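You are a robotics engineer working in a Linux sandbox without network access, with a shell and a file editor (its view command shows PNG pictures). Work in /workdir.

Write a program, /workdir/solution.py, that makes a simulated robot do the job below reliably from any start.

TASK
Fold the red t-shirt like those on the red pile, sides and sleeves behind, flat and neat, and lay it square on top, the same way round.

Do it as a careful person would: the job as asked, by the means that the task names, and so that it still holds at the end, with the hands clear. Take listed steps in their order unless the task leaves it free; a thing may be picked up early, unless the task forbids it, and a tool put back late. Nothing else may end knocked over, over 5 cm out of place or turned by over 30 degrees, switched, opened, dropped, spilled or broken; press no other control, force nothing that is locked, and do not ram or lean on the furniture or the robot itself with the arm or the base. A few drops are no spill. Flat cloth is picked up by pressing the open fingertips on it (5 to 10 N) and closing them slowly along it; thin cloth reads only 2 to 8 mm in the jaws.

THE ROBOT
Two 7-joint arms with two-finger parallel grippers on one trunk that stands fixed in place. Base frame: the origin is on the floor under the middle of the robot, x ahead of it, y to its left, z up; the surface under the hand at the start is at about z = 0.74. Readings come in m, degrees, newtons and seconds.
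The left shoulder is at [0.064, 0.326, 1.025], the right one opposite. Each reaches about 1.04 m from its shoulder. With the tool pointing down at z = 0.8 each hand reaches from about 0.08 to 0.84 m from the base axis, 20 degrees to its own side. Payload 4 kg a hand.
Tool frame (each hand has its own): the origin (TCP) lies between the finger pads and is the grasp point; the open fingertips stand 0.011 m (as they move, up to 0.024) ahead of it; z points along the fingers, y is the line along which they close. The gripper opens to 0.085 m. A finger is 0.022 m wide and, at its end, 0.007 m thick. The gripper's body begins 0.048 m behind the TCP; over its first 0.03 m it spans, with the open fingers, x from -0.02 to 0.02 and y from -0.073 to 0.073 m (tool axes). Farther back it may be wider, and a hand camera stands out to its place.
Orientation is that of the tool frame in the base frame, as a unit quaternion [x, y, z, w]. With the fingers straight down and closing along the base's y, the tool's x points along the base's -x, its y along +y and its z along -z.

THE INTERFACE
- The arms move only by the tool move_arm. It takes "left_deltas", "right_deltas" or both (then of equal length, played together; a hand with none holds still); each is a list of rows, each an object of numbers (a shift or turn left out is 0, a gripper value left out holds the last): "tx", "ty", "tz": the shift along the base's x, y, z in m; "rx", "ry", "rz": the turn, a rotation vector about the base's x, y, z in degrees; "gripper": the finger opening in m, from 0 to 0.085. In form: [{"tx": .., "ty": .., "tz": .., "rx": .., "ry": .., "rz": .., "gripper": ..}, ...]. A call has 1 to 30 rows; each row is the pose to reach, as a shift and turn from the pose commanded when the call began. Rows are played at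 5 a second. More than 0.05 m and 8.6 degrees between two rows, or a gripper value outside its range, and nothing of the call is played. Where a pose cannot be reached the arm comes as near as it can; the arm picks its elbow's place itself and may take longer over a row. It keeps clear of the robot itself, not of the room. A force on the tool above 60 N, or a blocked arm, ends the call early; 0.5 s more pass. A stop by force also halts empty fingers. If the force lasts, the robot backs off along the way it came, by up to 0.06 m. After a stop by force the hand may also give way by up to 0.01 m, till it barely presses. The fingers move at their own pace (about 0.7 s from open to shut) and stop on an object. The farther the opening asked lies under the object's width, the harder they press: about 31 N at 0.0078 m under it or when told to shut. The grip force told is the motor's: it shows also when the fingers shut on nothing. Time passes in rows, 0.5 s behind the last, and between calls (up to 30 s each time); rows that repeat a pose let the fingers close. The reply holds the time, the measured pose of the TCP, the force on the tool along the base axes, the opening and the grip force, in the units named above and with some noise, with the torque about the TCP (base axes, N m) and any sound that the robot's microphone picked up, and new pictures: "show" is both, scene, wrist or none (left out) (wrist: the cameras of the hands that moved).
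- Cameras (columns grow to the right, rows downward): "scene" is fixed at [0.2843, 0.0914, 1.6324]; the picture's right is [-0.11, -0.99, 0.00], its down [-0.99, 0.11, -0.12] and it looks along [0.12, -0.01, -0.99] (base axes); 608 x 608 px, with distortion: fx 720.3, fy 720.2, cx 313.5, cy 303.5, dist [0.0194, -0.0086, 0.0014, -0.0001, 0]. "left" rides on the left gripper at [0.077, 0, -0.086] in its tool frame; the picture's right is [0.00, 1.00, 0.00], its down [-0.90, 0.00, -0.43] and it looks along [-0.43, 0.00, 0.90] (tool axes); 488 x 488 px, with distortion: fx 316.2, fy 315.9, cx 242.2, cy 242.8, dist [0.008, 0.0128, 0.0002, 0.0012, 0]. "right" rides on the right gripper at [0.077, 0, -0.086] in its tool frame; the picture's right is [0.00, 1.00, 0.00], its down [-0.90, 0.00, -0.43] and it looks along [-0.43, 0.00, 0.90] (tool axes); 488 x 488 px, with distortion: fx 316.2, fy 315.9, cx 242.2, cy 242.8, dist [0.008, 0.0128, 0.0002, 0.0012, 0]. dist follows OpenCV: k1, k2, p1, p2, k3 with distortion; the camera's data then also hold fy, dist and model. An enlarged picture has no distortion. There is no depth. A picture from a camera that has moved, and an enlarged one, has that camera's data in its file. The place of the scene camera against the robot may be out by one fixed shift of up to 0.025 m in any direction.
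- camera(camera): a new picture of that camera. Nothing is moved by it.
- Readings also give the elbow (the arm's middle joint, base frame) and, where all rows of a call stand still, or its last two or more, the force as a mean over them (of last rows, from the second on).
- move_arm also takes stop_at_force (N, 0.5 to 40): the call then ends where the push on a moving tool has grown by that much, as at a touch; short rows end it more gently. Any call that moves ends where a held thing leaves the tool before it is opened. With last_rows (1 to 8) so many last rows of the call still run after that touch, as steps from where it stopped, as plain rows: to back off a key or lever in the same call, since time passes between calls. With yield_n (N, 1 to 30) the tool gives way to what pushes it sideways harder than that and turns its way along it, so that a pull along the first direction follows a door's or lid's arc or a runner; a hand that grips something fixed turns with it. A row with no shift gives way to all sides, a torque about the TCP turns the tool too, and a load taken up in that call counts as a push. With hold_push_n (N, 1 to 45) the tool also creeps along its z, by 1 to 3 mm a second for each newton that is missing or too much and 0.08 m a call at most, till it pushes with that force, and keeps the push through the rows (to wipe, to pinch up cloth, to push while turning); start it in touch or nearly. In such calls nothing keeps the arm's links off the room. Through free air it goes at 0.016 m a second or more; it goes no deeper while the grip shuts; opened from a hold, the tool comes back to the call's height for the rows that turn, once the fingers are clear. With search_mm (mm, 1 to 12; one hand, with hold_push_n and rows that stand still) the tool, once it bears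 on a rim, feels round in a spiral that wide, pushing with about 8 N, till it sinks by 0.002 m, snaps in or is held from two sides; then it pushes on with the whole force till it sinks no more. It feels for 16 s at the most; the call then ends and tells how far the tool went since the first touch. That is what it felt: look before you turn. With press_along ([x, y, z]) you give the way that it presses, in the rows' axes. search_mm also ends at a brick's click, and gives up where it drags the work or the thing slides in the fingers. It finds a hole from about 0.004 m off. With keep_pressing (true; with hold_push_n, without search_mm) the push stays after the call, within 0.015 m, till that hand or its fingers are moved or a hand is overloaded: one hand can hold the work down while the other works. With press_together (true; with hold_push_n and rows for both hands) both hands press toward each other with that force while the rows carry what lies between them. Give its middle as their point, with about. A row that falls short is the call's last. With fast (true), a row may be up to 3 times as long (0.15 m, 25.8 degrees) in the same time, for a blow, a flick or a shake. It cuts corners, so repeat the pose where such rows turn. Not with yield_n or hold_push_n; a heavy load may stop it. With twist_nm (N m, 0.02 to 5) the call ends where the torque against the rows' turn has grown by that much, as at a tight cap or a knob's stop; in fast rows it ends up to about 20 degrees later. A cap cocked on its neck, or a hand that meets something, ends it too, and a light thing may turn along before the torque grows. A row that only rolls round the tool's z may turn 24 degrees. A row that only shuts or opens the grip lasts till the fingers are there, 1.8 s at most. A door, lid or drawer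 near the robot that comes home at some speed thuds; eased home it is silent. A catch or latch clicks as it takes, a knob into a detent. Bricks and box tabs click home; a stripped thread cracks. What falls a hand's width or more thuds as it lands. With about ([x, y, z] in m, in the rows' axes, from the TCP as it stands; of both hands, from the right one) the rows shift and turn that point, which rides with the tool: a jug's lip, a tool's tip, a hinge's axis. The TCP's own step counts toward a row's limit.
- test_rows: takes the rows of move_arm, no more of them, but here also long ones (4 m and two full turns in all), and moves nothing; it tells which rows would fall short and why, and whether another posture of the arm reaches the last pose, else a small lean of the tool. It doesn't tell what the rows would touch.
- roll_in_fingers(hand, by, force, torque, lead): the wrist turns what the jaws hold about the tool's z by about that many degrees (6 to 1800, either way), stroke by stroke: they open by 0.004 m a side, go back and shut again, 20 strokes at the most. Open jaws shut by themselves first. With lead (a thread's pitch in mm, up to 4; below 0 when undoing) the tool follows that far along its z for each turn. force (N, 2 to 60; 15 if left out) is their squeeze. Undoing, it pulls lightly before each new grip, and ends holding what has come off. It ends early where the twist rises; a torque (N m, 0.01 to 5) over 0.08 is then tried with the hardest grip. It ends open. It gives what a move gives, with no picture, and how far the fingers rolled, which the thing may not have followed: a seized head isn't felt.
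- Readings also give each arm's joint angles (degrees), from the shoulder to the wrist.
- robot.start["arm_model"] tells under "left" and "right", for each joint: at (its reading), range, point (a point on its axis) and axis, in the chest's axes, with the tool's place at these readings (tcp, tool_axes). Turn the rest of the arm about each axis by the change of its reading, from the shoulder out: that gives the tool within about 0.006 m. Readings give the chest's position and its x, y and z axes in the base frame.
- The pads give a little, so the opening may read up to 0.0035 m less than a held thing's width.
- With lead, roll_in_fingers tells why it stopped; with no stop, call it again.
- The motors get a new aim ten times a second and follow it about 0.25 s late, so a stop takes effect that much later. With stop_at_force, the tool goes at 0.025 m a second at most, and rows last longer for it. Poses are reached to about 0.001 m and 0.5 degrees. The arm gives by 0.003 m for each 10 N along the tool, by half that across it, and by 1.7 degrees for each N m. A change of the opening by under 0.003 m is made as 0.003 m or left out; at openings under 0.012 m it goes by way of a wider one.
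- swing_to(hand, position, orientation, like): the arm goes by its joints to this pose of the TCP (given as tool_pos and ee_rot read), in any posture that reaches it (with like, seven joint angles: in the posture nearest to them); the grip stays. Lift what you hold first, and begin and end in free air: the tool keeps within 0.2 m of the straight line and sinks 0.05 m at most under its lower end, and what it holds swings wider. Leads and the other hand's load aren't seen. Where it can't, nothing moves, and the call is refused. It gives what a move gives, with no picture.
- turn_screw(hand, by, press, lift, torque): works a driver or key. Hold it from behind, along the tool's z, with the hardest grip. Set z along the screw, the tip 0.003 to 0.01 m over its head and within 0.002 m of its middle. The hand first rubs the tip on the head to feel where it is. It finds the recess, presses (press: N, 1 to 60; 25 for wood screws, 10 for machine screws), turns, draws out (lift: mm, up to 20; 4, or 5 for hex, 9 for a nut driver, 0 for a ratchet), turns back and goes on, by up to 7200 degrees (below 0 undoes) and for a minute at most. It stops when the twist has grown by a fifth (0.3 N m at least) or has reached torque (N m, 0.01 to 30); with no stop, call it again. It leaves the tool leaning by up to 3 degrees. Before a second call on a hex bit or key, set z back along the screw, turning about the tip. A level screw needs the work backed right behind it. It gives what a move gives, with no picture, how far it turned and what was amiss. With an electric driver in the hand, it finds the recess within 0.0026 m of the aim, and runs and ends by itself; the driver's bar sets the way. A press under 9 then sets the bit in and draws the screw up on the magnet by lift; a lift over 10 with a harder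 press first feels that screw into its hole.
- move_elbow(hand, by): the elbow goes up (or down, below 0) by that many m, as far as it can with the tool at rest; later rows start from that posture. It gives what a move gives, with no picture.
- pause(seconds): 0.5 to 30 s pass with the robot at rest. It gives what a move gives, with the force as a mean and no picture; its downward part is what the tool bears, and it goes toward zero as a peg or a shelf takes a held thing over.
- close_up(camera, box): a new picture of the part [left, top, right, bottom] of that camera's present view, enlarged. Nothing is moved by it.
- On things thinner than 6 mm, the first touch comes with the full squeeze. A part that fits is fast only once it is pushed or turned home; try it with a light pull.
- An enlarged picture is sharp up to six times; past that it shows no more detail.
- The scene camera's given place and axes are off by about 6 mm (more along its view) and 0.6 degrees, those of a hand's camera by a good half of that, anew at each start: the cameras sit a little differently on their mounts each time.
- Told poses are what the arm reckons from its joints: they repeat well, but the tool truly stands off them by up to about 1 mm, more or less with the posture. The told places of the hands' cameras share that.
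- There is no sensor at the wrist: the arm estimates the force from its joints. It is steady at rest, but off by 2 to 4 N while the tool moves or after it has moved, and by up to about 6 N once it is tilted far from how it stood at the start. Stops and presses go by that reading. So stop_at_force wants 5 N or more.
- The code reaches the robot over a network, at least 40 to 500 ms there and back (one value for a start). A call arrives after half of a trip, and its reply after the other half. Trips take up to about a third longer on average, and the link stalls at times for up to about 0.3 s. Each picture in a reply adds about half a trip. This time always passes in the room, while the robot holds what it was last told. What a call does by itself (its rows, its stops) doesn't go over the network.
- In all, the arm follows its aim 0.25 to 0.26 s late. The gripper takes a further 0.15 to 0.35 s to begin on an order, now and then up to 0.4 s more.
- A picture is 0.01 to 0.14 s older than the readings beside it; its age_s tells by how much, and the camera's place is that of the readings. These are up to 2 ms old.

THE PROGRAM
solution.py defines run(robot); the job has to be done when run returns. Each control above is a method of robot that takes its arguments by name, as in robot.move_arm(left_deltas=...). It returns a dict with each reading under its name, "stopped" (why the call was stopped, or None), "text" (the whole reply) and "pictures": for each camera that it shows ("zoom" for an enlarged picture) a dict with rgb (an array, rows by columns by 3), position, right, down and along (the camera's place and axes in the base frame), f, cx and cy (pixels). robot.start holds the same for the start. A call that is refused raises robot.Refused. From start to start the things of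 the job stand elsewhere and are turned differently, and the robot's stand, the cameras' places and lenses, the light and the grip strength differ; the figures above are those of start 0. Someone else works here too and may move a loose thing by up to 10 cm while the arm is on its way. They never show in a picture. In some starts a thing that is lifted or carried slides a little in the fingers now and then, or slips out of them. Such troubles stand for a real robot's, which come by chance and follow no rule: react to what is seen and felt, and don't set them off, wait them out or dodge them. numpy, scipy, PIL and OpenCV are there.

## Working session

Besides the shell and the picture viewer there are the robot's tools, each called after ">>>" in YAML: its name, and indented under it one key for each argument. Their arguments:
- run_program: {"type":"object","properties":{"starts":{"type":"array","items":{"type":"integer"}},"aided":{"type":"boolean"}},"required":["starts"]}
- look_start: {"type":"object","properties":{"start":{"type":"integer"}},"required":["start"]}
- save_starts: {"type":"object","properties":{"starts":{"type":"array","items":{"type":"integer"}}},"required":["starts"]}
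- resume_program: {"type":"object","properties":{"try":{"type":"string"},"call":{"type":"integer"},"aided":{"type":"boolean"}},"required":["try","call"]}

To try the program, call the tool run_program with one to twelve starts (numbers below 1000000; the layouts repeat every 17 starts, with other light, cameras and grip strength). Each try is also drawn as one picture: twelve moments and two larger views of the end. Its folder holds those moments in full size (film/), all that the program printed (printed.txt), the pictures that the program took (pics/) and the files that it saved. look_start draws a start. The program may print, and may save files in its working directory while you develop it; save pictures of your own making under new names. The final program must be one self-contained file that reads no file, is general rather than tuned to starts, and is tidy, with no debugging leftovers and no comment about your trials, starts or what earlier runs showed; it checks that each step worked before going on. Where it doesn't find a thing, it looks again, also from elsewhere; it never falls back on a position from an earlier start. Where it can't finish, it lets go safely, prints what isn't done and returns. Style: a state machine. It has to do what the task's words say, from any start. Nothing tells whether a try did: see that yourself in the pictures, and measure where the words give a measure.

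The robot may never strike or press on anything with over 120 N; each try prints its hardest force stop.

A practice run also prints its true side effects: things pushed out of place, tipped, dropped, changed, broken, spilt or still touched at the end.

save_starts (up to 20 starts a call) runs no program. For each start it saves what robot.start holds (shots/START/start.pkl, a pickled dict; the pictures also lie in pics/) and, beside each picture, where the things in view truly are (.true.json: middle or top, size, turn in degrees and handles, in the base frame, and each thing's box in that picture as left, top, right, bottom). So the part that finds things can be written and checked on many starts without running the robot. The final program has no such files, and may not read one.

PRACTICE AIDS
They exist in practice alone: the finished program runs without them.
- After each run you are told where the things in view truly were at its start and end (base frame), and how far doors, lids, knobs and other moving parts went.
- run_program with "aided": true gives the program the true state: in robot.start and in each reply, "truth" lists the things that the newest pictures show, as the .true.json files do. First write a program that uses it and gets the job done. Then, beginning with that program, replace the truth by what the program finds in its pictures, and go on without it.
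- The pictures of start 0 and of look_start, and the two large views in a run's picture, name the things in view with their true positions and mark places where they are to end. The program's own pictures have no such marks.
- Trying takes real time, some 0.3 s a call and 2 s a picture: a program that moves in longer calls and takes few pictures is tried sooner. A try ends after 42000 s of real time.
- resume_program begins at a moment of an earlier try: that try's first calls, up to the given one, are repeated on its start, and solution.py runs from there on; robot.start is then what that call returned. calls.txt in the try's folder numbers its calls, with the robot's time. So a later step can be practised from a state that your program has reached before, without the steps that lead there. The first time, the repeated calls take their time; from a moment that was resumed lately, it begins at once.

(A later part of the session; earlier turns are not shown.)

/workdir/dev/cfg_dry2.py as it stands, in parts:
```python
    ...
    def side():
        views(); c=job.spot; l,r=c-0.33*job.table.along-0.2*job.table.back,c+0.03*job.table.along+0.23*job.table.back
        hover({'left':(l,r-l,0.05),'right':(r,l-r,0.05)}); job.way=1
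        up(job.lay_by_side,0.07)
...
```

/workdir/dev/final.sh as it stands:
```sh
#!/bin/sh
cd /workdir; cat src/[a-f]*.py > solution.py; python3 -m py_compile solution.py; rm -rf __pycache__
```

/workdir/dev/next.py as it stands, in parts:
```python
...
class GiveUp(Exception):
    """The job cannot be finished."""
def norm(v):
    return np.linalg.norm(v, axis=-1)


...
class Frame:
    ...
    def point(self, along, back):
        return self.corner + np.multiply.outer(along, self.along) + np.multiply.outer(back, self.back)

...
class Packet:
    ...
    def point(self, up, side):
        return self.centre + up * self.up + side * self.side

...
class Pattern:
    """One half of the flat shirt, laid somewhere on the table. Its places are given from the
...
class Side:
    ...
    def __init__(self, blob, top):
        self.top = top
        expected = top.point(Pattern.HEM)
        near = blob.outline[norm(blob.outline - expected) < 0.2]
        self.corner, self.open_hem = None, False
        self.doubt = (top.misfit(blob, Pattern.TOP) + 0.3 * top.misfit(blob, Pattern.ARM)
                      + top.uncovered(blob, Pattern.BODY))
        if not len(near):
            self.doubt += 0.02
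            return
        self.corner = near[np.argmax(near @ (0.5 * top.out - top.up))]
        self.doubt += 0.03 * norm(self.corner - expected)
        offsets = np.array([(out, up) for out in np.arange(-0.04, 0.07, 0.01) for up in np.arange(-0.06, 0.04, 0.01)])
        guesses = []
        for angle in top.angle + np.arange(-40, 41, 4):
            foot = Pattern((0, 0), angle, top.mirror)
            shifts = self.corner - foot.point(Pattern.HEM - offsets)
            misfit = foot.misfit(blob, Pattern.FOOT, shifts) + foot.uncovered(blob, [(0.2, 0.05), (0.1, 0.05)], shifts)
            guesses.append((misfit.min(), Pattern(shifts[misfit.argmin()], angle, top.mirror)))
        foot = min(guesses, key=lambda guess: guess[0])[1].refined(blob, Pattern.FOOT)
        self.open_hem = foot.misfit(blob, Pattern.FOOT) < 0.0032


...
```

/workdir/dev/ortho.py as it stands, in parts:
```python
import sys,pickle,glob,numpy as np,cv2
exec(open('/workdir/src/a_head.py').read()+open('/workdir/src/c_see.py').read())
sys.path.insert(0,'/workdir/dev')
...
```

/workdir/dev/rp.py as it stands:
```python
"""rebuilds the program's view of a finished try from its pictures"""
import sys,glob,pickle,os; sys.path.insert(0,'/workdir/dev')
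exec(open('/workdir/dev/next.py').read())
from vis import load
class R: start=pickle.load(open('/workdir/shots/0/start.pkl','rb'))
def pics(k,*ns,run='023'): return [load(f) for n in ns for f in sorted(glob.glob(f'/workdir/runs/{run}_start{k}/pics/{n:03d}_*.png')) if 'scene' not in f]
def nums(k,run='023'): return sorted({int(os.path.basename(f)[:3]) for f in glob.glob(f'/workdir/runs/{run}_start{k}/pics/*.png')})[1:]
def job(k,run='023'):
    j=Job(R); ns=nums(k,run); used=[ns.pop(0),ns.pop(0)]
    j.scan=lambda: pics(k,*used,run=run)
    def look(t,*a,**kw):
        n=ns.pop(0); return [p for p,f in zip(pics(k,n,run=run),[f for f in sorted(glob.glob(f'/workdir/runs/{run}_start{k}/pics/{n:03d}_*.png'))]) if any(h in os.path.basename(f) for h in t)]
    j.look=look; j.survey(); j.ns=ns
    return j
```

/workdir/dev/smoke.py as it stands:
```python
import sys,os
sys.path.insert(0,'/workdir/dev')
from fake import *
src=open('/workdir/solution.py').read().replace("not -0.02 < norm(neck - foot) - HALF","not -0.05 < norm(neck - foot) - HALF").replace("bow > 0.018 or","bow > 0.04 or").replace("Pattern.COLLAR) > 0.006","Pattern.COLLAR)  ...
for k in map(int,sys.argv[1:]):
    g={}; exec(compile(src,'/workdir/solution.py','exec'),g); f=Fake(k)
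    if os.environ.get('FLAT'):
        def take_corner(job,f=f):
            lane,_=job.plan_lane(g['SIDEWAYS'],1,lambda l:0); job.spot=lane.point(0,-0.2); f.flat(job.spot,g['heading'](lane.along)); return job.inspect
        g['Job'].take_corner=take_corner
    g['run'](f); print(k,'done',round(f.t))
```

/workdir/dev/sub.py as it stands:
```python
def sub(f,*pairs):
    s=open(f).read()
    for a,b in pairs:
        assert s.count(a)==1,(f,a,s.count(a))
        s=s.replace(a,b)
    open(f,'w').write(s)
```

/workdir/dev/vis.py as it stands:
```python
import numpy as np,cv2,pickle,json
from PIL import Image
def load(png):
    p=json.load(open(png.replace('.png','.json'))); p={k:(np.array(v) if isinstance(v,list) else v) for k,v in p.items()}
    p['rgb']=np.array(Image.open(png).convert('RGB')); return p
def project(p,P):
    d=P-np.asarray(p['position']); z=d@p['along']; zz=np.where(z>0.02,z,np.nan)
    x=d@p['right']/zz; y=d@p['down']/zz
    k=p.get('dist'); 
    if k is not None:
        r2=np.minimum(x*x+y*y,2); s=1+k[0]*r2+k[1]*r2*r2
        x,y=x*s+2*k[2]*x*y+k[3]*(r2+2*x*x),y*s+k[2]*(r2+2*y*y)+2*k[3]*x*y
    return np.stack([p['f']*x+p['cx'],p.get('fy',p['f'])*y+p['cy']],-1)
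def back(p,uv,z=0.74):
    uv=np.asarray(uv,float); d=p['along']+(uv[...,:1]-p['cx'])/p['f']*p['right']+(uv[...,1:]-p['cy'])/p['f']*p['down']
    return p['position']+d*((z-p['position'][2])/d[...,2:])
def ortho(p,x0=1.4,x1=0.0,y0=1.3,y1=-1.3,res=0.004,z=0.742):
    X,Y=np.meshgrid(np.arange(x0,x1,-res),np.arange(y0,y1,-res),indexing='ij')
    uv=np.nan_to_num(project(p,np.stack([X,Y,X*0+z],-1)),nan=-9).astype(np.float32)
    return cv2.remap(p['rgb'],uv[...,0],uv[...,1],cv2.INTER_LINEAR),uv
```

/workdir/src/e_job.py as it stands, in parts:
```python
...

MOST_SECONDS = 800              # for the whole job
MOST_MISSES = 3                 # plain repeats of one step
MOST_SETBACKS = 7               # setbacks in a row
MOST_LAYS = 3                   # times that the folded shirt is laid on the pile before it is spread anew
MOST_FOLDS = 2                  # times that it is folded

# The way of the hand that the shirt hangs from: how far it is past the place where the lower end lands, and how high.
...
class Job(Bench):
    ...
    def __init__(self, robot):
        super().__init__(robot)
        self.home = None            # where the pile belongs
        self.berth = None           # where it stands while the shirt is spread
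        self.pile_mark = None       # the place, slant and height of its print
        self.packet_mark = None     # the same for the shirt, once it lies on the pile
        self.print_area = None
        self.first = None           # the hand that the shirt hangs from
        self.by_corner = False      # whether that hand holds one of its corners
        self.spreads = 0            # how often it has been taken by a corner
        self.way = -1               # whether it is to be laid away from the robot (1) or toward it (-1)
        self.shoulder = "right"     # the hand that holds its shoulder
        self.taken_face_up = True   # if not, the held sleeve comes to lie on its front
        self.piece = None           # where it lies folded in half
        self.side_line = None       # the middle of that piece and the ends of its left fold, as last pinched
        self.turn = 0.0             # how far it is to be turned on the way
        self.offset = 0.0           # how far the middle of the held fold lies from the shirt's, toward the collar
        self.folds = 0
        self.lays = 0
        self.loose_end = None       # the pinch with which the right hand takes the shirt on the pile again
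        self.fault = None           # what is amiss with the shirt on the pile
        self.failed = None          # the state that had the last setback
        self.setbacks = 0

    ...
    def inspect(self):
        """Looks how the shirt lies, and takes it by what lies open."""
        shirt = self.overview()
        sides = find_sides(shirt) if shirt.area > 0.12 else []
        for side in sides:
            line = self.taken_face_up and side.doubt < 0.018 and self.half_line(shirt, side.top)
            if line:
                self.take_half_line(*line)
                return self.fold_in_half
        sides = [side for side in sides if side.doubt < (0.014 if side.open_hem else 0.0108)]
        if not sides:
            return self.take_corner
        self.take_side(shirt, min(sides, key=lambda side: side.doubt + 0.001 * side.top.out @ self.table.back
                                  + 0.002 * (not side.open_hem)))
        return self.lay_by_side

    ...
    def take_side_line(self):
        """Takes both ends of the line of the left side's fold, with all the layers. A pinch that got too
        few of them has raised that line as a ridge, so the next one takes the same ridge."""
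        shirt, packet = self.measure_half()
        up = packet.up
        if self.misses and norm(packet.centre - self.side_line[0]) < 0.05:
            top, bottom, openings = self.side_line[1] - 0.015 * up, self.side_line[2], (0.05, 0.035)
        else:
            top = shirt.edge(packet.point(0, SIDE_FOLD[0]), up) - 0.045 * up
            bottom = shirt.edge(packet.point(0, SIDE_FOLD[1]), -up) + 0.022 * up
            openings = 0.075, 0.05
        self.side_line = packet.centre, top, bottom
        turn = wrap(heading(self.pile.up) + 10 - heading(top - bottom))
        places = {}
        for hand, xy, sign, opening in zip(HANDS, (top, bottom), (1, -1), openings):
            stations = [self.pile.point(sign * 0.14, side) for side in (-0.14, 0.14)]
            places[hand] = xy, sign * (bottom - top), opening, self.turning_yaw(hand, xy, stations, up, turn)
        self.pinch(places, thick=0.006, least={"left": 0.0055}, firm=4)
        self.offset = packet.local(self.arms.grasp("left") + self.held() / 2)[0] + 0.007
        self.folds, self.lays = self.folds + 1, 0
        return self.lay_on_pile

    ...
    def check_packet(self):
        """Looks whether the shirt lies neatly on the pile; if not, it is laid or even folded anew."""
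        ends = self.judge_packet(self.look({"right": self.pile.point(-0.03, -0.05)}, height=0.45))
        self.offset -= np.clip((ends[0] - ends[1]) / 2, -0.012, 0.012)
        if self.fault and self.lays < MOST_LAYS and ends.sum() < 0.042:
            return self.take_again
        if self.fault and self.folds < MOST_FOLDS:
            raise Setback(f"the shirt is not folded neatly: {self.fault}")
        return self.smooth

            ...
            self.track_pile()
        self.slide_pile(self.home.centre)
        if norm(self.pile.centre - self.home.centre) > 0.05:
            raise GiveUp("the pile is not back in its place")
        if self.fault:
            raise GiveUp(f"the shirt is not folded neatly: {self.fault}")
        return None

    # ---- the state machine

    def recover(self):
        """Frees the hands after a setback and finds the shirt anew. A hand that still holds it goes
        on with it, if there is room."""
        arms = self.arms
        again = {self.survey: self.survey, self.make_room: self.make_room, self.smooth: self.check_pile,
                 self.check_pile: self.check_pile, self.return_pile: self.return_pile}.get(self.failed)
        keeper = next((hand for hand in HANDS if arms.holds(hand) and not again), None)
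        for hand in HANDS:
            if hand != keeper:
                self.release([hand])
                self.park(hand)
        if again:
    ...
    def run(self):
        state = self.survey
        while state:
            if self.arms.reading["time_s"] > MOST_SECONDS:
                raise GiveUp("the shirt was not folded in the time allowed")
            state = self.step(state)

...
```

```bash
cd /workdir; cp -r src dev/src_v11; python3 - <<'E'
import sys; sys.path.insert(0,'dev')
from sub import sub
sub('src/e_job.py',
("MOST_SECONDS = 800              # for the whole job\n","MOST_SECONDS = 500              # by then the shirt has to lie spread out\nSPREAD_SECONDS = 150            # what it takes to spread it anew\n"),
("MOST_FOLDS = 2                  # times that it is folded\n",""),
("        self.folds = 0\n",""),
("        self.folds, self.lays = self.folds + 1, 0\n","        self.lays = 0\n"),
("        if self.fault and self.folds < MOST_FOLDS:\n            raise Setback","        if self.fault and self.time_left() > SPREAD_SECONDS:\n            raise Setback"),
("        if self.fault and self.folds < MOST_FOLDS:\n            return self.take_off","        if self.fault and self.time_left() > SPREAD_SECONDS:\n            return self.take_off"),
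("""            if self.arms.reading["time_s"] > MOST_SECONDS:
                raise GiveUp("the shirt was not folded in the time allowed")
""","""            if self.time_left() < 0 and state in (self.take_corner, self.take_opposite, self.inspect):
                raise GiveUp("the shirt was not spread out in the time allowed")
"""),
("""    # ---- the state machine

""","""    # ---- the state machine

    def time_left(self):
        return MOST_SECONDS - self.arms.reading["time_s"]

"""),
("(0.014 if side.open_hem else 0.0108)","(0.014 if side.open_hem or side.print_fits else 0.0108)"),
("self.side_line[1] - 0.015 * up","self.side_line[1] - 0.008 * up"),
)
sub('src/c_see.py',
("""        self.corner, self.open_hem = None, False
""","""        self.corner, self.open_hem = None, False
        self.print_fits = (blob.print_area > 0.0005
                           and norm(blob.print_points.mean(0) - top.point((0, Pattern.PRINT))) < 0.06)
"""))
E
sh dev/final.sh; cp solution.py dev/next.py; awk 'length>120' solution.py | wc -l; grep -n "folds" solution.py
cat > dev/chk_sides.py <<'E'
import sys; sys.path.insert(0,'/workdir/dev')
exec(open('/workdir/dev/rp.py').read())
import re
def calls(k,run):
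    return open(f'/workdir/runs/{run}_start{k}/calls.txt').read().splitlines()
print('\n'.join(calls(1,'024')[:12])[:1500])
E
python3 dev/chk_sides.py; (FLAT=1 OMP_NUM_THREADS=1 timeout 280 python3 dev/smoke.py 5 | tail -20)
```

```text
0
1:"""Unfolds a crumpled t-shirt, folds it like those on the pile and lays it on top."""
1433:        """The shirt folded in half: its outline, and the packet that its side folds will make."""
1452:    # ---- the side folds, made on the pile
1547:        """Lets go of the shirt and pats its folds flat."""
1 7.5 s swing_to
2 15.6 s swing_to
3 16.6 s move_arm
4 18.9 s move_arm
5 20.8 s move_arm
6 28.7 s move_arm
7 30.1 s move_arm
8 32.8 s move_arm
9 36.3 s move_arm
10 39.7 s move_arm
11 41.7 s move_arm
12 50.0 s move_arm
  473 s  fetch pile
  477 s  take side line
  488 s  lay on pile
  503 s  check packet
  504 s  take again
         setback: the fingers pinched too little
  512 s  take again
  518 s  lay on pile
  532 s  check packet
  533 s  take again
         setback: the fingers pinched too little
  542 s  take again
         setback: the fingers pinched too little
  549 s  take again
         setback: the fingers pinched too little
  557 s  take again
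         setback: the fingers pinched too little
  564 s  recover
Not done: the shirt was not spread out in the time allowed.
5 done 599
```

```bash
cd /workdir; sh dev/final.sh; cmp solution.py dev/next.py && echo same; wc -l solution.py; awk 'length>120' solution.py | wc -l; grep -n "print_fits\|time_left\|MOST_SECONDS\|SPREAD_SECONDS\|0.008 \* up" solution.py; grep -n -i "test\|debug\|open(\|truth\|start [0-9]" solution.py; python3 -m pyflakes solution.py 2>&1 | head; cp solution.py dev/solution_025.py; rm -rf dev/src_v12; cp -r src dev/src_v12; (OMP_NUM_THREADS=1 timeout 100 python3 dev/smoke.py 3 | tail -8)
```

```text
same
1655 solution.py
0
669:        self.print_fits = (blob.print_area > 0.0005
1066:MOST_SECONDS = 500              # by then the shirt has to lie spread out
1067:SPREAD_SECONDS = 150            # what it takes to spread it anew
1309:        sides = [side for side in sides if side.doubt < (0.014 if side.open_hem or side.print_fits else 0.0108)]
1471:            top, bottom, openings = self.side_line[1] - 0.008 * up, self.side_line[2], (0.05, 0.035)
1537:        if self.fault and self.time_left() > SPREAD_SECONDS:
1558:        if self.fault and self.time_left() > SPREAD_SECONDS:
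1583:    def time_left(self):
1584:        return MOST_SECONDS - self.arms.reading["time_s"]
1633:            if self.time_left() < 0 and state in (self.take_corner, self.take_opposite, self.inspect):
python3.13: No module named pyflakes
  411 s  take opposite
  433 s  take opposite
  456 s  take opposite
  475 s  lay diagonal
  485 s  inspect
  496 s  lay by side
Not done: the shirt was not spread out in the time allowed.
3 done 509
```

>>> run_program:
  starts: [76,77,78,79,80,81,82,84,85,86,87,88]
  aided: false

```text
start 76: the program ran to its end; ended at 245 s after 71 calls; force stops 0; side effects: none; picture: runs/025_start76/film.png
truly, at the start (base frame, m): red t-shirt middle [0.546, 0.017, 0.781], its own corners (two of the hem, then the upper outer ends) [[0.439, 0.112, 0.742], [0.554, 0.034, 0.741], [0.436, -0.02, 0.743], [0.514, 0.117, 0.741]], the middle of its top edge [0.671, -0.049, 0.749], 13% lying open; folded red t-shirt middle [0.584, -0.385, 0.769], turned -92.0 degrees; folded red t-shirt middle [0.589, -0.396, 0.749], turned -94.0 degrees
truly, at the end (base frame, m): red t-shirt middle [0.577, -0.384, 0.79], its own corners (two of the hem, then the upper outer ends) [[0.719, -0.351, 0.781], [0.711, -0.434, 0.78], [0.658, -0.343, 0.78], [0.616, -0.423, 0.793]], the middle of its top edge [0.757, -0.386, 0.781], 29% lying open; folded red t-shirt middle [0.582, -0.379, 0.769], turned -90.0 degrees; folded red t-shirt middle [0.588, -0.385, 0.749], turned -92.0 degrees
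    0 s  survey
   21 s  make room
   21 s  take corner
   38 s  take opposite
   62 s  lay diagonal
   76 s  inspect
   95 s  lay by side
  107 s  inspect
  132 s  fold in half
  143 s  fetch pile
  159 s  take side line
  181 s  lay on pile
  197 s  check packet
  199 s  smooth
  234 s  check pile
  236 s  return pile
The shirt lies folded on the pile.

start 77: the program ran to its end; ended at 331 s after 98 calls; force stops 0; side effects: none; picture: runs/025_start77/film.png
truly, at the start (base frame, m): red t-shirt middle [0.499, -0.104, 0.781], its own corners (two of the hem, then the upper outer ends) [[0.355, -0.098, 0.742], [0.493, -0.086, 0.741], [0.436, -0.201, 0.743], [0.411, -0.046, 0.741]], the middle of its top edge [0.637, -0.076, 0.749], 13% lying open; folded red t-shirt middle [0.523, -0.543, 0.769], turned -98.0 degrees; folded red t-shirt middle [0.526, -0.555, 0.749], turned -100.0 degrees
truly, at the end (base frame, m): red t-shirt middle [0.5, -0.525, 0.793], its own corners (two of the hem, then the upper outer ends) [[0.604, -0.444, 0.785], [0.56, -0.498, 0.784], [0.606, -0.512, 0.78], [0.534, -0.554, 0.805]], the middle of its top edge [0.696, -0.563, 0.781], 30% lying open; folded red t-shirt middle [0.516, -0.526, 0.769], turned -96.0 degrees; folded red t-shirt middle [0.519, -0.534, 0.749], turned -98.0 degrees
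    0 s  survey
   20 s  make room
   20 s  take corner
   36 s  take opposite
   57 s  lay diagonal
   70 s  inspect
   76 s  take corner
   92 s  take opposite
  115 s  lay diagonal
  128 s  inspect
  155 s  lay by side
  169 s  inspect
  185 s  lay by side
  197 s  inspect
  218 s  fold in half
  230 s  fetch pile
  247 s  take side line
  268 s  lay on pile
  286 s  check packet
  287 s  smooth
  319 s  check pile
  322 s  return pile
The shirt lies folded on the pile.

start 78: the program ran to its end; ended at 240 s after 78 calls; force stops 0; side effects: none; picture: runs/025_start78/film.png
truly, at the start (base frame, m): red t-shirt middle [0.592, -0.201, 0.781], its own corners (two of the hem, then the upper outer ends) [[0.475, -0.118, 0.742], [0.598, -0.183, 0.741], [0.487, -0.249, 0.743], [0.55, -0.104, 0.741]], the middle of its top edge [0.724, -0.252, 0.749], 13% lying open; folded red t-shirt middle [0.677, -0.647, 0.769], turned -70.0 degrees; folded red t-shirt middle [0.681, -0.656, 0.749], turned -73.0 degrees
truly, at the end (base frame, m): red t-shirt middle [0.676, -0.643, 0.79], its own corners (two of the hem, then the upper outer ends) [[0.783, -0.553, 0.781], [0.798, -0.625, 0.785], [0.718, -0.558, 0.78], [0.722, -0.665, 0.796]], the middle of its top edge [0.859, -0.591, 0.779], 30% lying open; folded red t-shirt middle [0.679, -0.639, 0.769], turned -71.0 degrees; folded red t-shirt middle [0.681, -0.639, 0.749], turned -73.0 degrees
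    0 s  survey
   20 s  make room
   20 s  take corner
   37 s  take opposite
   56 s  lay diagonal
   70 s  inspect
   85 s  lay by side
   97 s  inspect
  120 s  fold in half
  130 s  fetch pile
  152 s  take side line
  171 s  lay on pile
  187 s  check packet
  189 s  smooth
  218 s  check pile
  222 s  return pile
The shirt lies folded on the pile.

start 79: the program ran to its end; ended at 232 s after 71 calls; force stops 0; side effects: none; picture: runs/025_start79/film.png
truly, at the start (base frame, m): red t-shirt middle [0.451, 0.17, 0.781], its own corners (two of the hem, then the upper outer ends) [[0.335, 0.254, 0.742], [0.457, 0.188, 0.741], [0.346, 0.123, 0.743], [0.409, 0.267, 0.741]], the middle of its top edge [0.583, 0.119, 0.749], 13% lying open; folded red t-shirt middle [0.488, -0.253, 0.769], turned -106.0 degrees; folded red t-shirt middle [0.488, -0.254, 0.749], turned -108.0 degrees
truly, at the end (base frame, m): red t-shirt middle [0.479, -0.253, 0.79], its own corners (two of the hem, then the upper outer ends) [[0.628, -0.244, 0.781], [0.608, -0.319, 0.789], [0.551, -0.219, 0.78], [0.514, -0.302, 0.798]], the middle of its top edge [0.651, -0.308, 0.781], 29% lying open; folded red t-shirt middle [0.488, -0.253, 0.769], turned -106.0 degrees; folded red t-shirt middle [0.488, -0.254, 0.749], turned -108.0 degrees
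    0 s  survey
   22 s  make room
   22 s  take corner
   41 s  take opposite
   64 s  lay diagonal
   76 s  inspect
   99 s  lay by side
  111 s  inspect
  133 s  fold in half
  145 s  fetch pile
  153 s  take side line
  178 s  lay on pile
  195 s  check packet
  197 s  smooth
  230 s  check pile
  232 s  return pile
The shirt lies folded on the pile.

start 80: the program ran to its end; ended at 254 s after 73 calls; force stops 0; side effects: none; picture: runs/025_start80/film.png
truly, at the start (base frame, m): red t-shirt middle [0.391, -0.118, 0.781], its own corners (two of the hem, then the upper outer ends) [[0.248, -0.122, 0.742], [0.384, -0.1, 0.741], [0.336, -0.22, 0.743], [0.299, -0.067, 0.741]], the middle of its top edge [0.526, -0.08, 0.749], 13% lying open; folded red t-shirt middle [0.487, -0.45, 0.769], turned -80.0 degrees; folded red t-shirt middle [0.491, -0.449, 0.749], turned -83.0 degrees
truly, at the end (base frame, m): red t-shirt middle [0.48, -0.452, 0.79], its own corners (two of the hem, then the upper outer ends) [[0.606, -0.377, 0.781], [0.625, -0.462, 0.781], [0.534, -0.4, 0.78], [0.53, -0.484, 0.798]], the middle of its top edge [0.659, -0.42, 0.781], 29% lying open; folded red t-shirt middle [0.488, -0.443, 0.769], turned -79.0 degrees; folded red t-shirt middle [0.493, -0.437, 0.749], turned -81.0 degrees
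    0 s  survey
   20 s  make room
   20 s  take corner
   36 s  take opposite
   66 s  lay diagonal
   79 s  inspect
  105 s  lay by side
  117 s  inspect
  144 s  fold in half
  156 s  fetch pile
  173 s  take side line
  192 s  lay on pile
  209 s  check packet
  211 s  smooth
  242 s  check pile
  245 s  return pile
The shirt lies folded on the pile.

start 81: the program ran to its end; ended at 228 s after 71 calls; force stops 0; side effects: none; picture: runs/025_start81/film.png
truly, at the start (base frame, m): red t-shirt middle [0.424, -0.223, 0.781], its own corners (two of the hem, then the upper outer ends) [[0.28, -0.219, 0.742], [0.418, -0.205, 0.741], [0.363, -0.321, 0.743], [0.335, -0.166, 0.741]], the middle of its top edge [0.561, -0.193, 0.749], 13% lying open; folded red t-shirt middle [0.497, -0.558, 0.769], turned -96.0 degrees; folded red t-shirt middle [0.501, -0.572, 0.749], turned -98.0 degrees
truly, at the end (base frame, m): red t-shirt middle [0.49, -0.553, 0.791], its own corners (two of the hem, then the upper outer ends) [[0.627, -0.513, 0.79], [0.625, -0.595, 0.784], [0.557, -0.517, 0.78], [0.551, -0.487, 0.788]], the middle of its top edge [0.669, -0.566, 0.781], 29% lying open; folded red t-shirt middle [0.494, -0.551, 0.769], turned -93.0 degrees; folded red t-shirt middle [0.499, -0.554, 0.749], turned -96.0 degrees
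    0 s  survey
   20 s  make room
   20 s  take corner
   32 s  take opposite
   54 s  lay diagonal
   67 s  inspect
   88 s  lay by side
  100 s  inspect
  122 s  fold in half
  133 s  fetch pile
  149 s  take side line
  169 s  lay on pile
  185 s  check packet
  186 s  smooth
  217 s  check pile
  219 s  return pile
The shirt lies folded on the pile.

start 82: the program ran to its end; ended at 226 s after 71 calls; force stops 0; side effects: none; picture: runs/025_start82/film.png
truly, at the start (base frame, m): red t-shirt middle [0.59, -0.126, 0.781], its own corners (two of the hem, then the upper outer ends) [[0.447, -0.117, 0.742], [0.586, -0.108, 0.741], [0.526, -0.222, 0.743], [0.504, -0.066, 0.741]], the middle of its top edge [0.729, -0.101, 0.749], 13% lying open; folded red t-shirt middle [0.575, -0.492, 0.769], turned -70.0 degrees; folded red t-shirt middle [0.579, -0.502, 0.749], turned -72.0 degrees
truly, at the end (base frame, m): red t-shirt middle [0.573, -0.492, 0.79], its own corners (two of the hem, then the upper outer ends) [[0.666, -0.407, 0.78], [0.721, -0.48, 0.789], [0.621, -0.428, 0.78], [0.631, -0.513, 0.796]], the middle of its top edge [0.743, -0.427, 0.781], 29% lying open; folded red t-shirt middle [0.575, -0.485, 0.769], turned -68.0 degrees; folded red t-shirt middle [0.578, -0.489, 0.749], turned -71.0 degrees
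    0 s  survey
   20 s  make room
   20 s  take corner
   30 s  take opposite
   53 s  lay diagonal
   64 s  inspect
   85 s  lay by side
   98 s  inspect
  118 s  fold in half
  130 s  fetch pile
  145 s  take side line
  164 s  lay on pile
  180 s  check packet
  182 s  smooth
  214 s  check pile
  216 s  return pile
The shirt lies folded on the pile.

start 84: the program ran to its end; ended at 225 s after 73 calls; force stops 0; side effects: none; picture: runs/025_start84/film.png
truly, at the start (base frame, m): red t-shirt middle [0.575, 0.111, 0.781], its own corners (two of the hem, then the upper outer ends) [[0.437, 0.149, 0.742], [0.574, 0.13, 0.741], [0.492, 0.03, 0.743], [0.502, 0.187, 0.741]], the middle of its top edge [0.716, 0.107, 0.749], 13% lying open
truly, at the end (base frame, m): red t-shirt middle [0.657, -0.422, 0.791], its own corners (two of the hem, then the upper outer ends) [[0.784, -0.397, 0.781], [0.763, -0.468, 0.794], [0.739, -0.396, 0.78], [0.691, -0.465, 0.799]], the middle of its top edge [0.839, -0.442, 0.781], 29% lying open; folded red t-shirt middle [0.661, -0.415, 0.769], turned -93.0 degrees; folded red t-shirt middle [0.665, -0.422, 0.749], turned -96.0 degrees
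    0 s  survey
   21 s  make room
   21 s  take corner
   39 s  take opposite
   61 s  lay diagonal
   74 s  inspect
   91 s  lay by side
  101 s  inspect
  120 s  fold in half
  132 s  fetch pile
  147 s  take side line
  165 s  lay on pile
  181 s  check packet
  183 s  smooth
  213 s  check pile
  216 s  return pile
The shirt lies folded on the pile.

start 85: the program ran to its end; ended at 232 s after 71 calls; force stops 0; side effects: none; picture: runs/025_start85/film.png
truly, at the start (base frame, m): red t-shirt middle [0.426, 0.16, 0.781], its own corners (two of the hem, then the upper outer ends) [[0.292, 0.21, 0.742], [0.427, 0.179, 0.741], [0.337, 0.086, 0.743], [0.36, 0.242, 0.741]], the middle of its top edge [0.567, 0.145, 0.749], 13% lying open; folded red t-shirt middle [0.555, -0.382, 0.769], turned -91.0 degrees; folded red t-shirt middle [0.561, -0.392, 0.749], turned -93.0 degrees
truly, at the end (base frame, m): red t-shirt middle [0.541, -0.392, 0.79], its own corners (two of the hem, then the upper outer ends) [[0.679, -0.356, 0.781], [0.684, -0.429, 0.782], [0.61, -0.336, 0.78], [0.589, -0.43, 0.797]], the middle of its top edge [0.721, -0.388, 0.781], 28% lying open; folded red t-shirt middle [0.553, -0.381, 0.769], turned -88.0 degrees
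    0 s  survey
   21 s  make room
   21 s  take corner
   31 s  take opposite
   58 s  lay diagonal
   71 s  inspect
   90 s  lay by side
  102 s  inspect
  120 s  fold in half
  132 s  fetch pile
  149 s  take side line
  170 s  lay on pile
  186 s  check packet
  188 s  smooth
  220 s  check pile
  223 s  return pile
The shirt lies folded on the pile.

start 86: the program ran to its end; ended at 256 s after 74 calls; force stops 0; side effects: none; picture: runs/025_start86/film.png
truly, at the start (base frame, m): red t-shirt middle [0.609, 0.198, 0.781], its own corners (two of the hem, then the upper outer ends) [[0.485, 0.27, 0.742], [0.613, 0.217, 0.741], [0.508, 0.141, 0.743], [0.558, 0.291, 0.741]], the middle of its top edge [0.744, 0.159, 0.749], 13% lying open
truly, at the end (base frame, m): red t-shirt middle [0.7, -0.211, 0.79], its own corners (two of the hem, then the upper outer ends) [[0.848, -0.177, 0.781], [0.81, -0.276, 0.785], [0.795, -0.19, 0.78], [0.72, -0.24, 0.793]], the middle of its top edge [0.875, -0.264, 0.781], 30% lying open; folded red t-shirt middle [0.703, -0.212, 0.769], turned -107.0 degrees; folded red t-shirt middle [0.702, -0.21, 0.749], turned -109.0 degrees
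    0 s  survey
   22 s  make room
   35 s  take corner
   46 s  take opposite
   69 s  lay diagonal
   83 s  inspect
  102 s  lay by side
  113 s  inspect
  141 s  fold in half
  153 s  fetch pile
  171 s  take side line
  194 s  lay on pile
  210 s  check packet
  212 s  smooth
  244 s  check pile
  246 s  return pile
The shirt lies folded on the pile.

start 87: the program ran to its end; ended at 272 s after 77 calls; force stops 0; side effects: none; picture: runs/025_start87/film.png
truly, at the start (base frame, m): red t-shirt middle [0.509, -0.376, 0.781], its own corners (two of the hem, then the upper outer ends) [[0.381, -0.311, 0.742], [0.512, -0.357, 0.741], [0.412, -0.439, 0.743], [0.452, -0.287, 0.741]], the middle of its top edge [0.646, -0.407, 0.749], 13% lying open
truly, at the end (base frame, m): red t-shirt middle [0.583, -0.774, 0.79], its own corners (two of the hem, then the upper outer ends) [[0.689, -0.689, 0.781], [0.705, -0.774, 0.799], [0.631, -0.701, 0.78], [0.632, -0.778, 0.787]], the middle of its top edge [0.756, -0.717, 0.781], 30% lying open; folded red t-shirt middle [0.595, -0.762, 0.769], turned -69.0 degrees; folded red t-shirt middle [0.598, -0.763, 0.749], turned -71.0 degrees
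    0 s  survey
   25 s  make room
   25 s  take corner
   36 s  take opposite
   59 s  lay diagonal
   72 s  inspect
  104 s  lay by side
  117 s  inspect
  135 s  fold in half
  148 s  fetch pile
  177 s  take side line
  194 s  lay on pile
  210 s  check packet
  212 s  smooth
  245 s  check pile
  250 s  return pile
The shirt lies folded on the pile.

start 88: the program ran to its end; ended at 233 s after 75 calls; force stops 0; side effects: none; picture: runs/025_start88/film.png
truly, at the start (base frame, m): red t-shirt middle [0.41, 0.039, 0.781], its own corners (two of the hem, then the upper outer ends) [[0.268, 0.024, 0.742], [0.403, 0.056, 0.741], [0.363, -0.066, 0.743], [0.315, 0.083, 0.741]], the middle of its top edge [0.543, 0.087, 0.749], 13% lying open; folded red t-shirt middle [0.536, -0.39, 0.769], turned -96.0 degrees; folded red t-shirt middle [0.54, -0.403, 0.749], turned -99.0 degrees
truly, at the end (base frame, m): red t-shirt middle [0.519, -0.388, 0.791], its own corners (two of the hem, then the upper outer ends) [[0.672, -0.363, 0.781], [0.641, -0.418, 0.781], [0.583, -0.334, 0.78], [0.574, -0.416, 0.792]], the middle of its top edge [0.694, -0.416, 0.781], 28% lying open; folded red t-shirt middle [0.532, -0.382, 0.769], turned -94.0 degrees; folded red t-shirt middle [0.536, -0.393, 0.749], turned -96.0 degrees
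    0 s  survey
   21 s  make room
   21 s  take corner
   32 s  take opposite
   62 s  lay diagonal
   73 s  inspect
   94 s  lay by side
  106 s  inspect
  124 s  fold in half
  135 s  fetch pile
  149 s  take side line
  171 s  lay on pile
  188 s  check packet
  190 s  smooth
  221 s  check pile
  224 s  return pile
The shirt lies folded on the pile.
```

```bash
cd /workdir; cmp solution.py dev/solution_025.py && echo same; python3 - <<'E'
s=open('dev/fin.py').read()
a=s.index('P={'); b=s.index('ims=[]')
s=s[:a]+"P={76:(0.582,-0.379,-90),77:(0.516,-0.526,-96),78:(0.679,-0.639,-71),79:(0.488,-0.253,-106),80:(0.488,-0.443,-79),81:(0.494,-0.551,-93),82:(0.575,-0.485,-68),84:(0.661,-0.415,-93),85:(0.553,-0.381,-88),86:(0.703,-0.212,-107),87:(0.595,-0.762,-69),88:(0.532,-0.382,-94)}\n"+s[b:]
open('dev/fin25.py','w').write(s.replace('023_','025_'))
E
python3 dev/fin25.py f1.png 3 76 77 78 79 80 81; python3 dev/fin25.py f2.png 3 82 84 85 86 87 88; ls runs/025_start77 runs/025_start77/film
```

```text
same
76 098_right.png beyond true outline: collar 0.000 fold -0.006 left -0.001 right 0.009 print [-0.034 -0.004] slant 0.6
77 130_right.png beyond true outline: collar 0.014 fold 0.004 left 0.014 right -0.008 print [-0.014  0.004] slant -7.3
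78 104_right.png beyond true outline: collar 0.015 fold -0.011 left -0.004 right 0.001 print [-0.012 -0.016] slant 0.9
79 097_right.png beyond true outline: collar 0.003 fold -0.005 left 0.003 right 0.002 print [-0.031 -0.007] slant -2.4
80 100_right.png beyond true outline: collar -0.000 fold -0.001 left -0.002 right 0.012 print [-0.036 -0.008] slant -5.1
81 098_right.png beyond true outline: collar -0.002 fold -0.014 left 0.001 right -0.001 print [-0.026  0.003] slant 2.2
82 098_right.png beyond true outline: collar 0.004 fold -0.010 left -0.002 right 0.004 print [-0.024 -0.002] slant -0.8
84 100_right.png beyond true outline: collar 0.015 fold -0.013 left 0.002 right 0.009 print [-0.014 -0.007] slant -6.8
85 099_right.png beyond true outline: collar -0.001 fold -0.009 left -0.012 right 0.010 print [-0.031 -0.014] slant 1.3
86 101_right.png beyond true outline: collar 0.001 fold -0.007 left 0.011 right -0.005 print [-0.027 -0.004] slant 4.8
87 106_right.png beyond true outline: collar 0.002 fold -0.001 left 0.001 right 0.009 print [-0.023 -0.013] slant -0.6
88 102_right.png beyond true outline: collar -0.011 fold 0.010 left -0.001 right 0.006 print [-0.039 -0.01 ] slant 0.4
runs/025_start77:
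calls.txt
film
film.png
pics
printed.txt
solution.py

runs/025_start77/film:
00_0s.png
01_24s.png
02_48s.png
03_68s.png
04_92s.png
05_110s.png
06_135s.png
07_167s.png
08_199s.png
09_245s.png
10_289s.png
11_331s.png
```

View /workdir/f1.png

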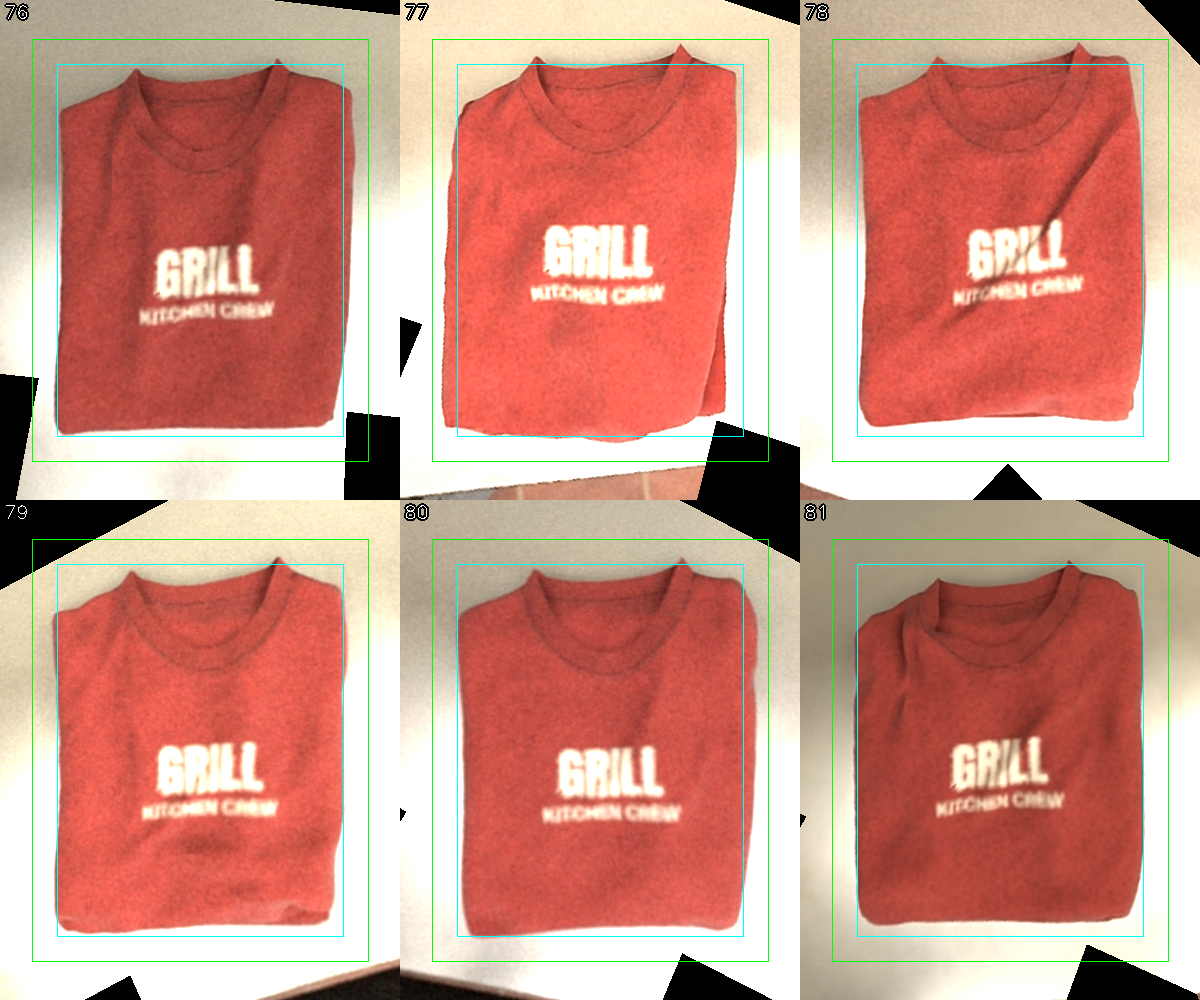

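View /workdir/f2.png

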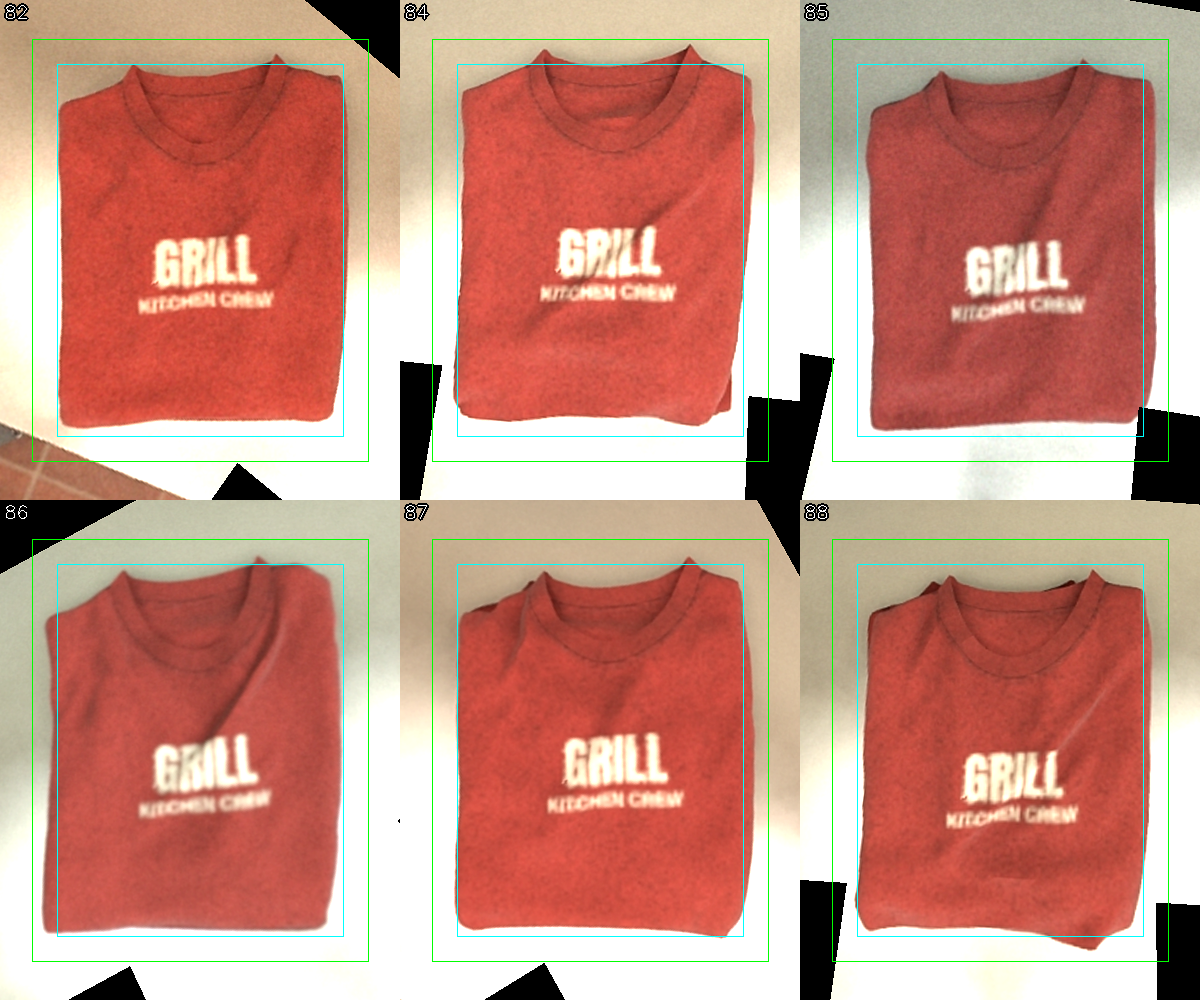

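View /workdir/runs/025_start77/film.png

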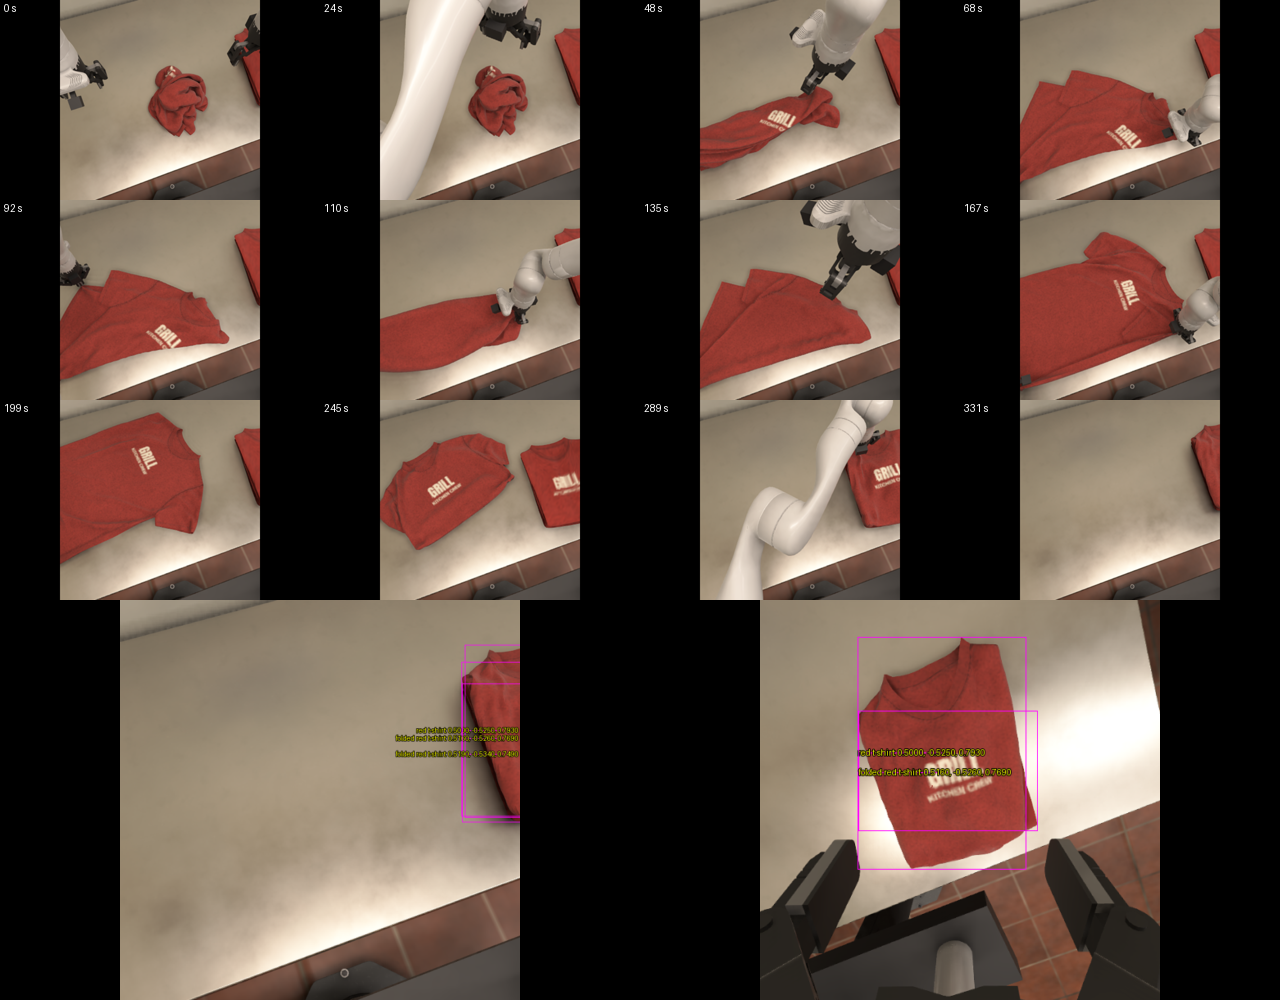

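```bash
cd /workdir; python3 -c "
from PIL import Image
print(Image.open('runs/025_start77/film.png').size, Image.open('runs/025_start77/film/11_331s.png').size)"; ls runs/025_start88/pics | tail -8; grep -c setback runs/025_start*/printed.txt
```

```text
(1280, 1000) (640, 400)
099_left.json
099_left.png
099_right.json
099_right.png
102_left.json
102_left.png
102_right.json
102_right.png
runs/025_start76/printed.txt:0
runs/025_start77/printed.txt:0
runs/025_start78/printed.txt:0
runs/025_start79/printed.txt:0
runs/025_start80/printed.txt:0
runs/025_start81/printed.txt:0
runs/025_start82/printed.txt:0
runs/025_start84/printed.txt:0
runs/025_start85/printed.txt:0
runs/025_start86/printed.txt:0
runs/025_start87/printed.txt:0
runs/025_start88/printed.txt:0
```

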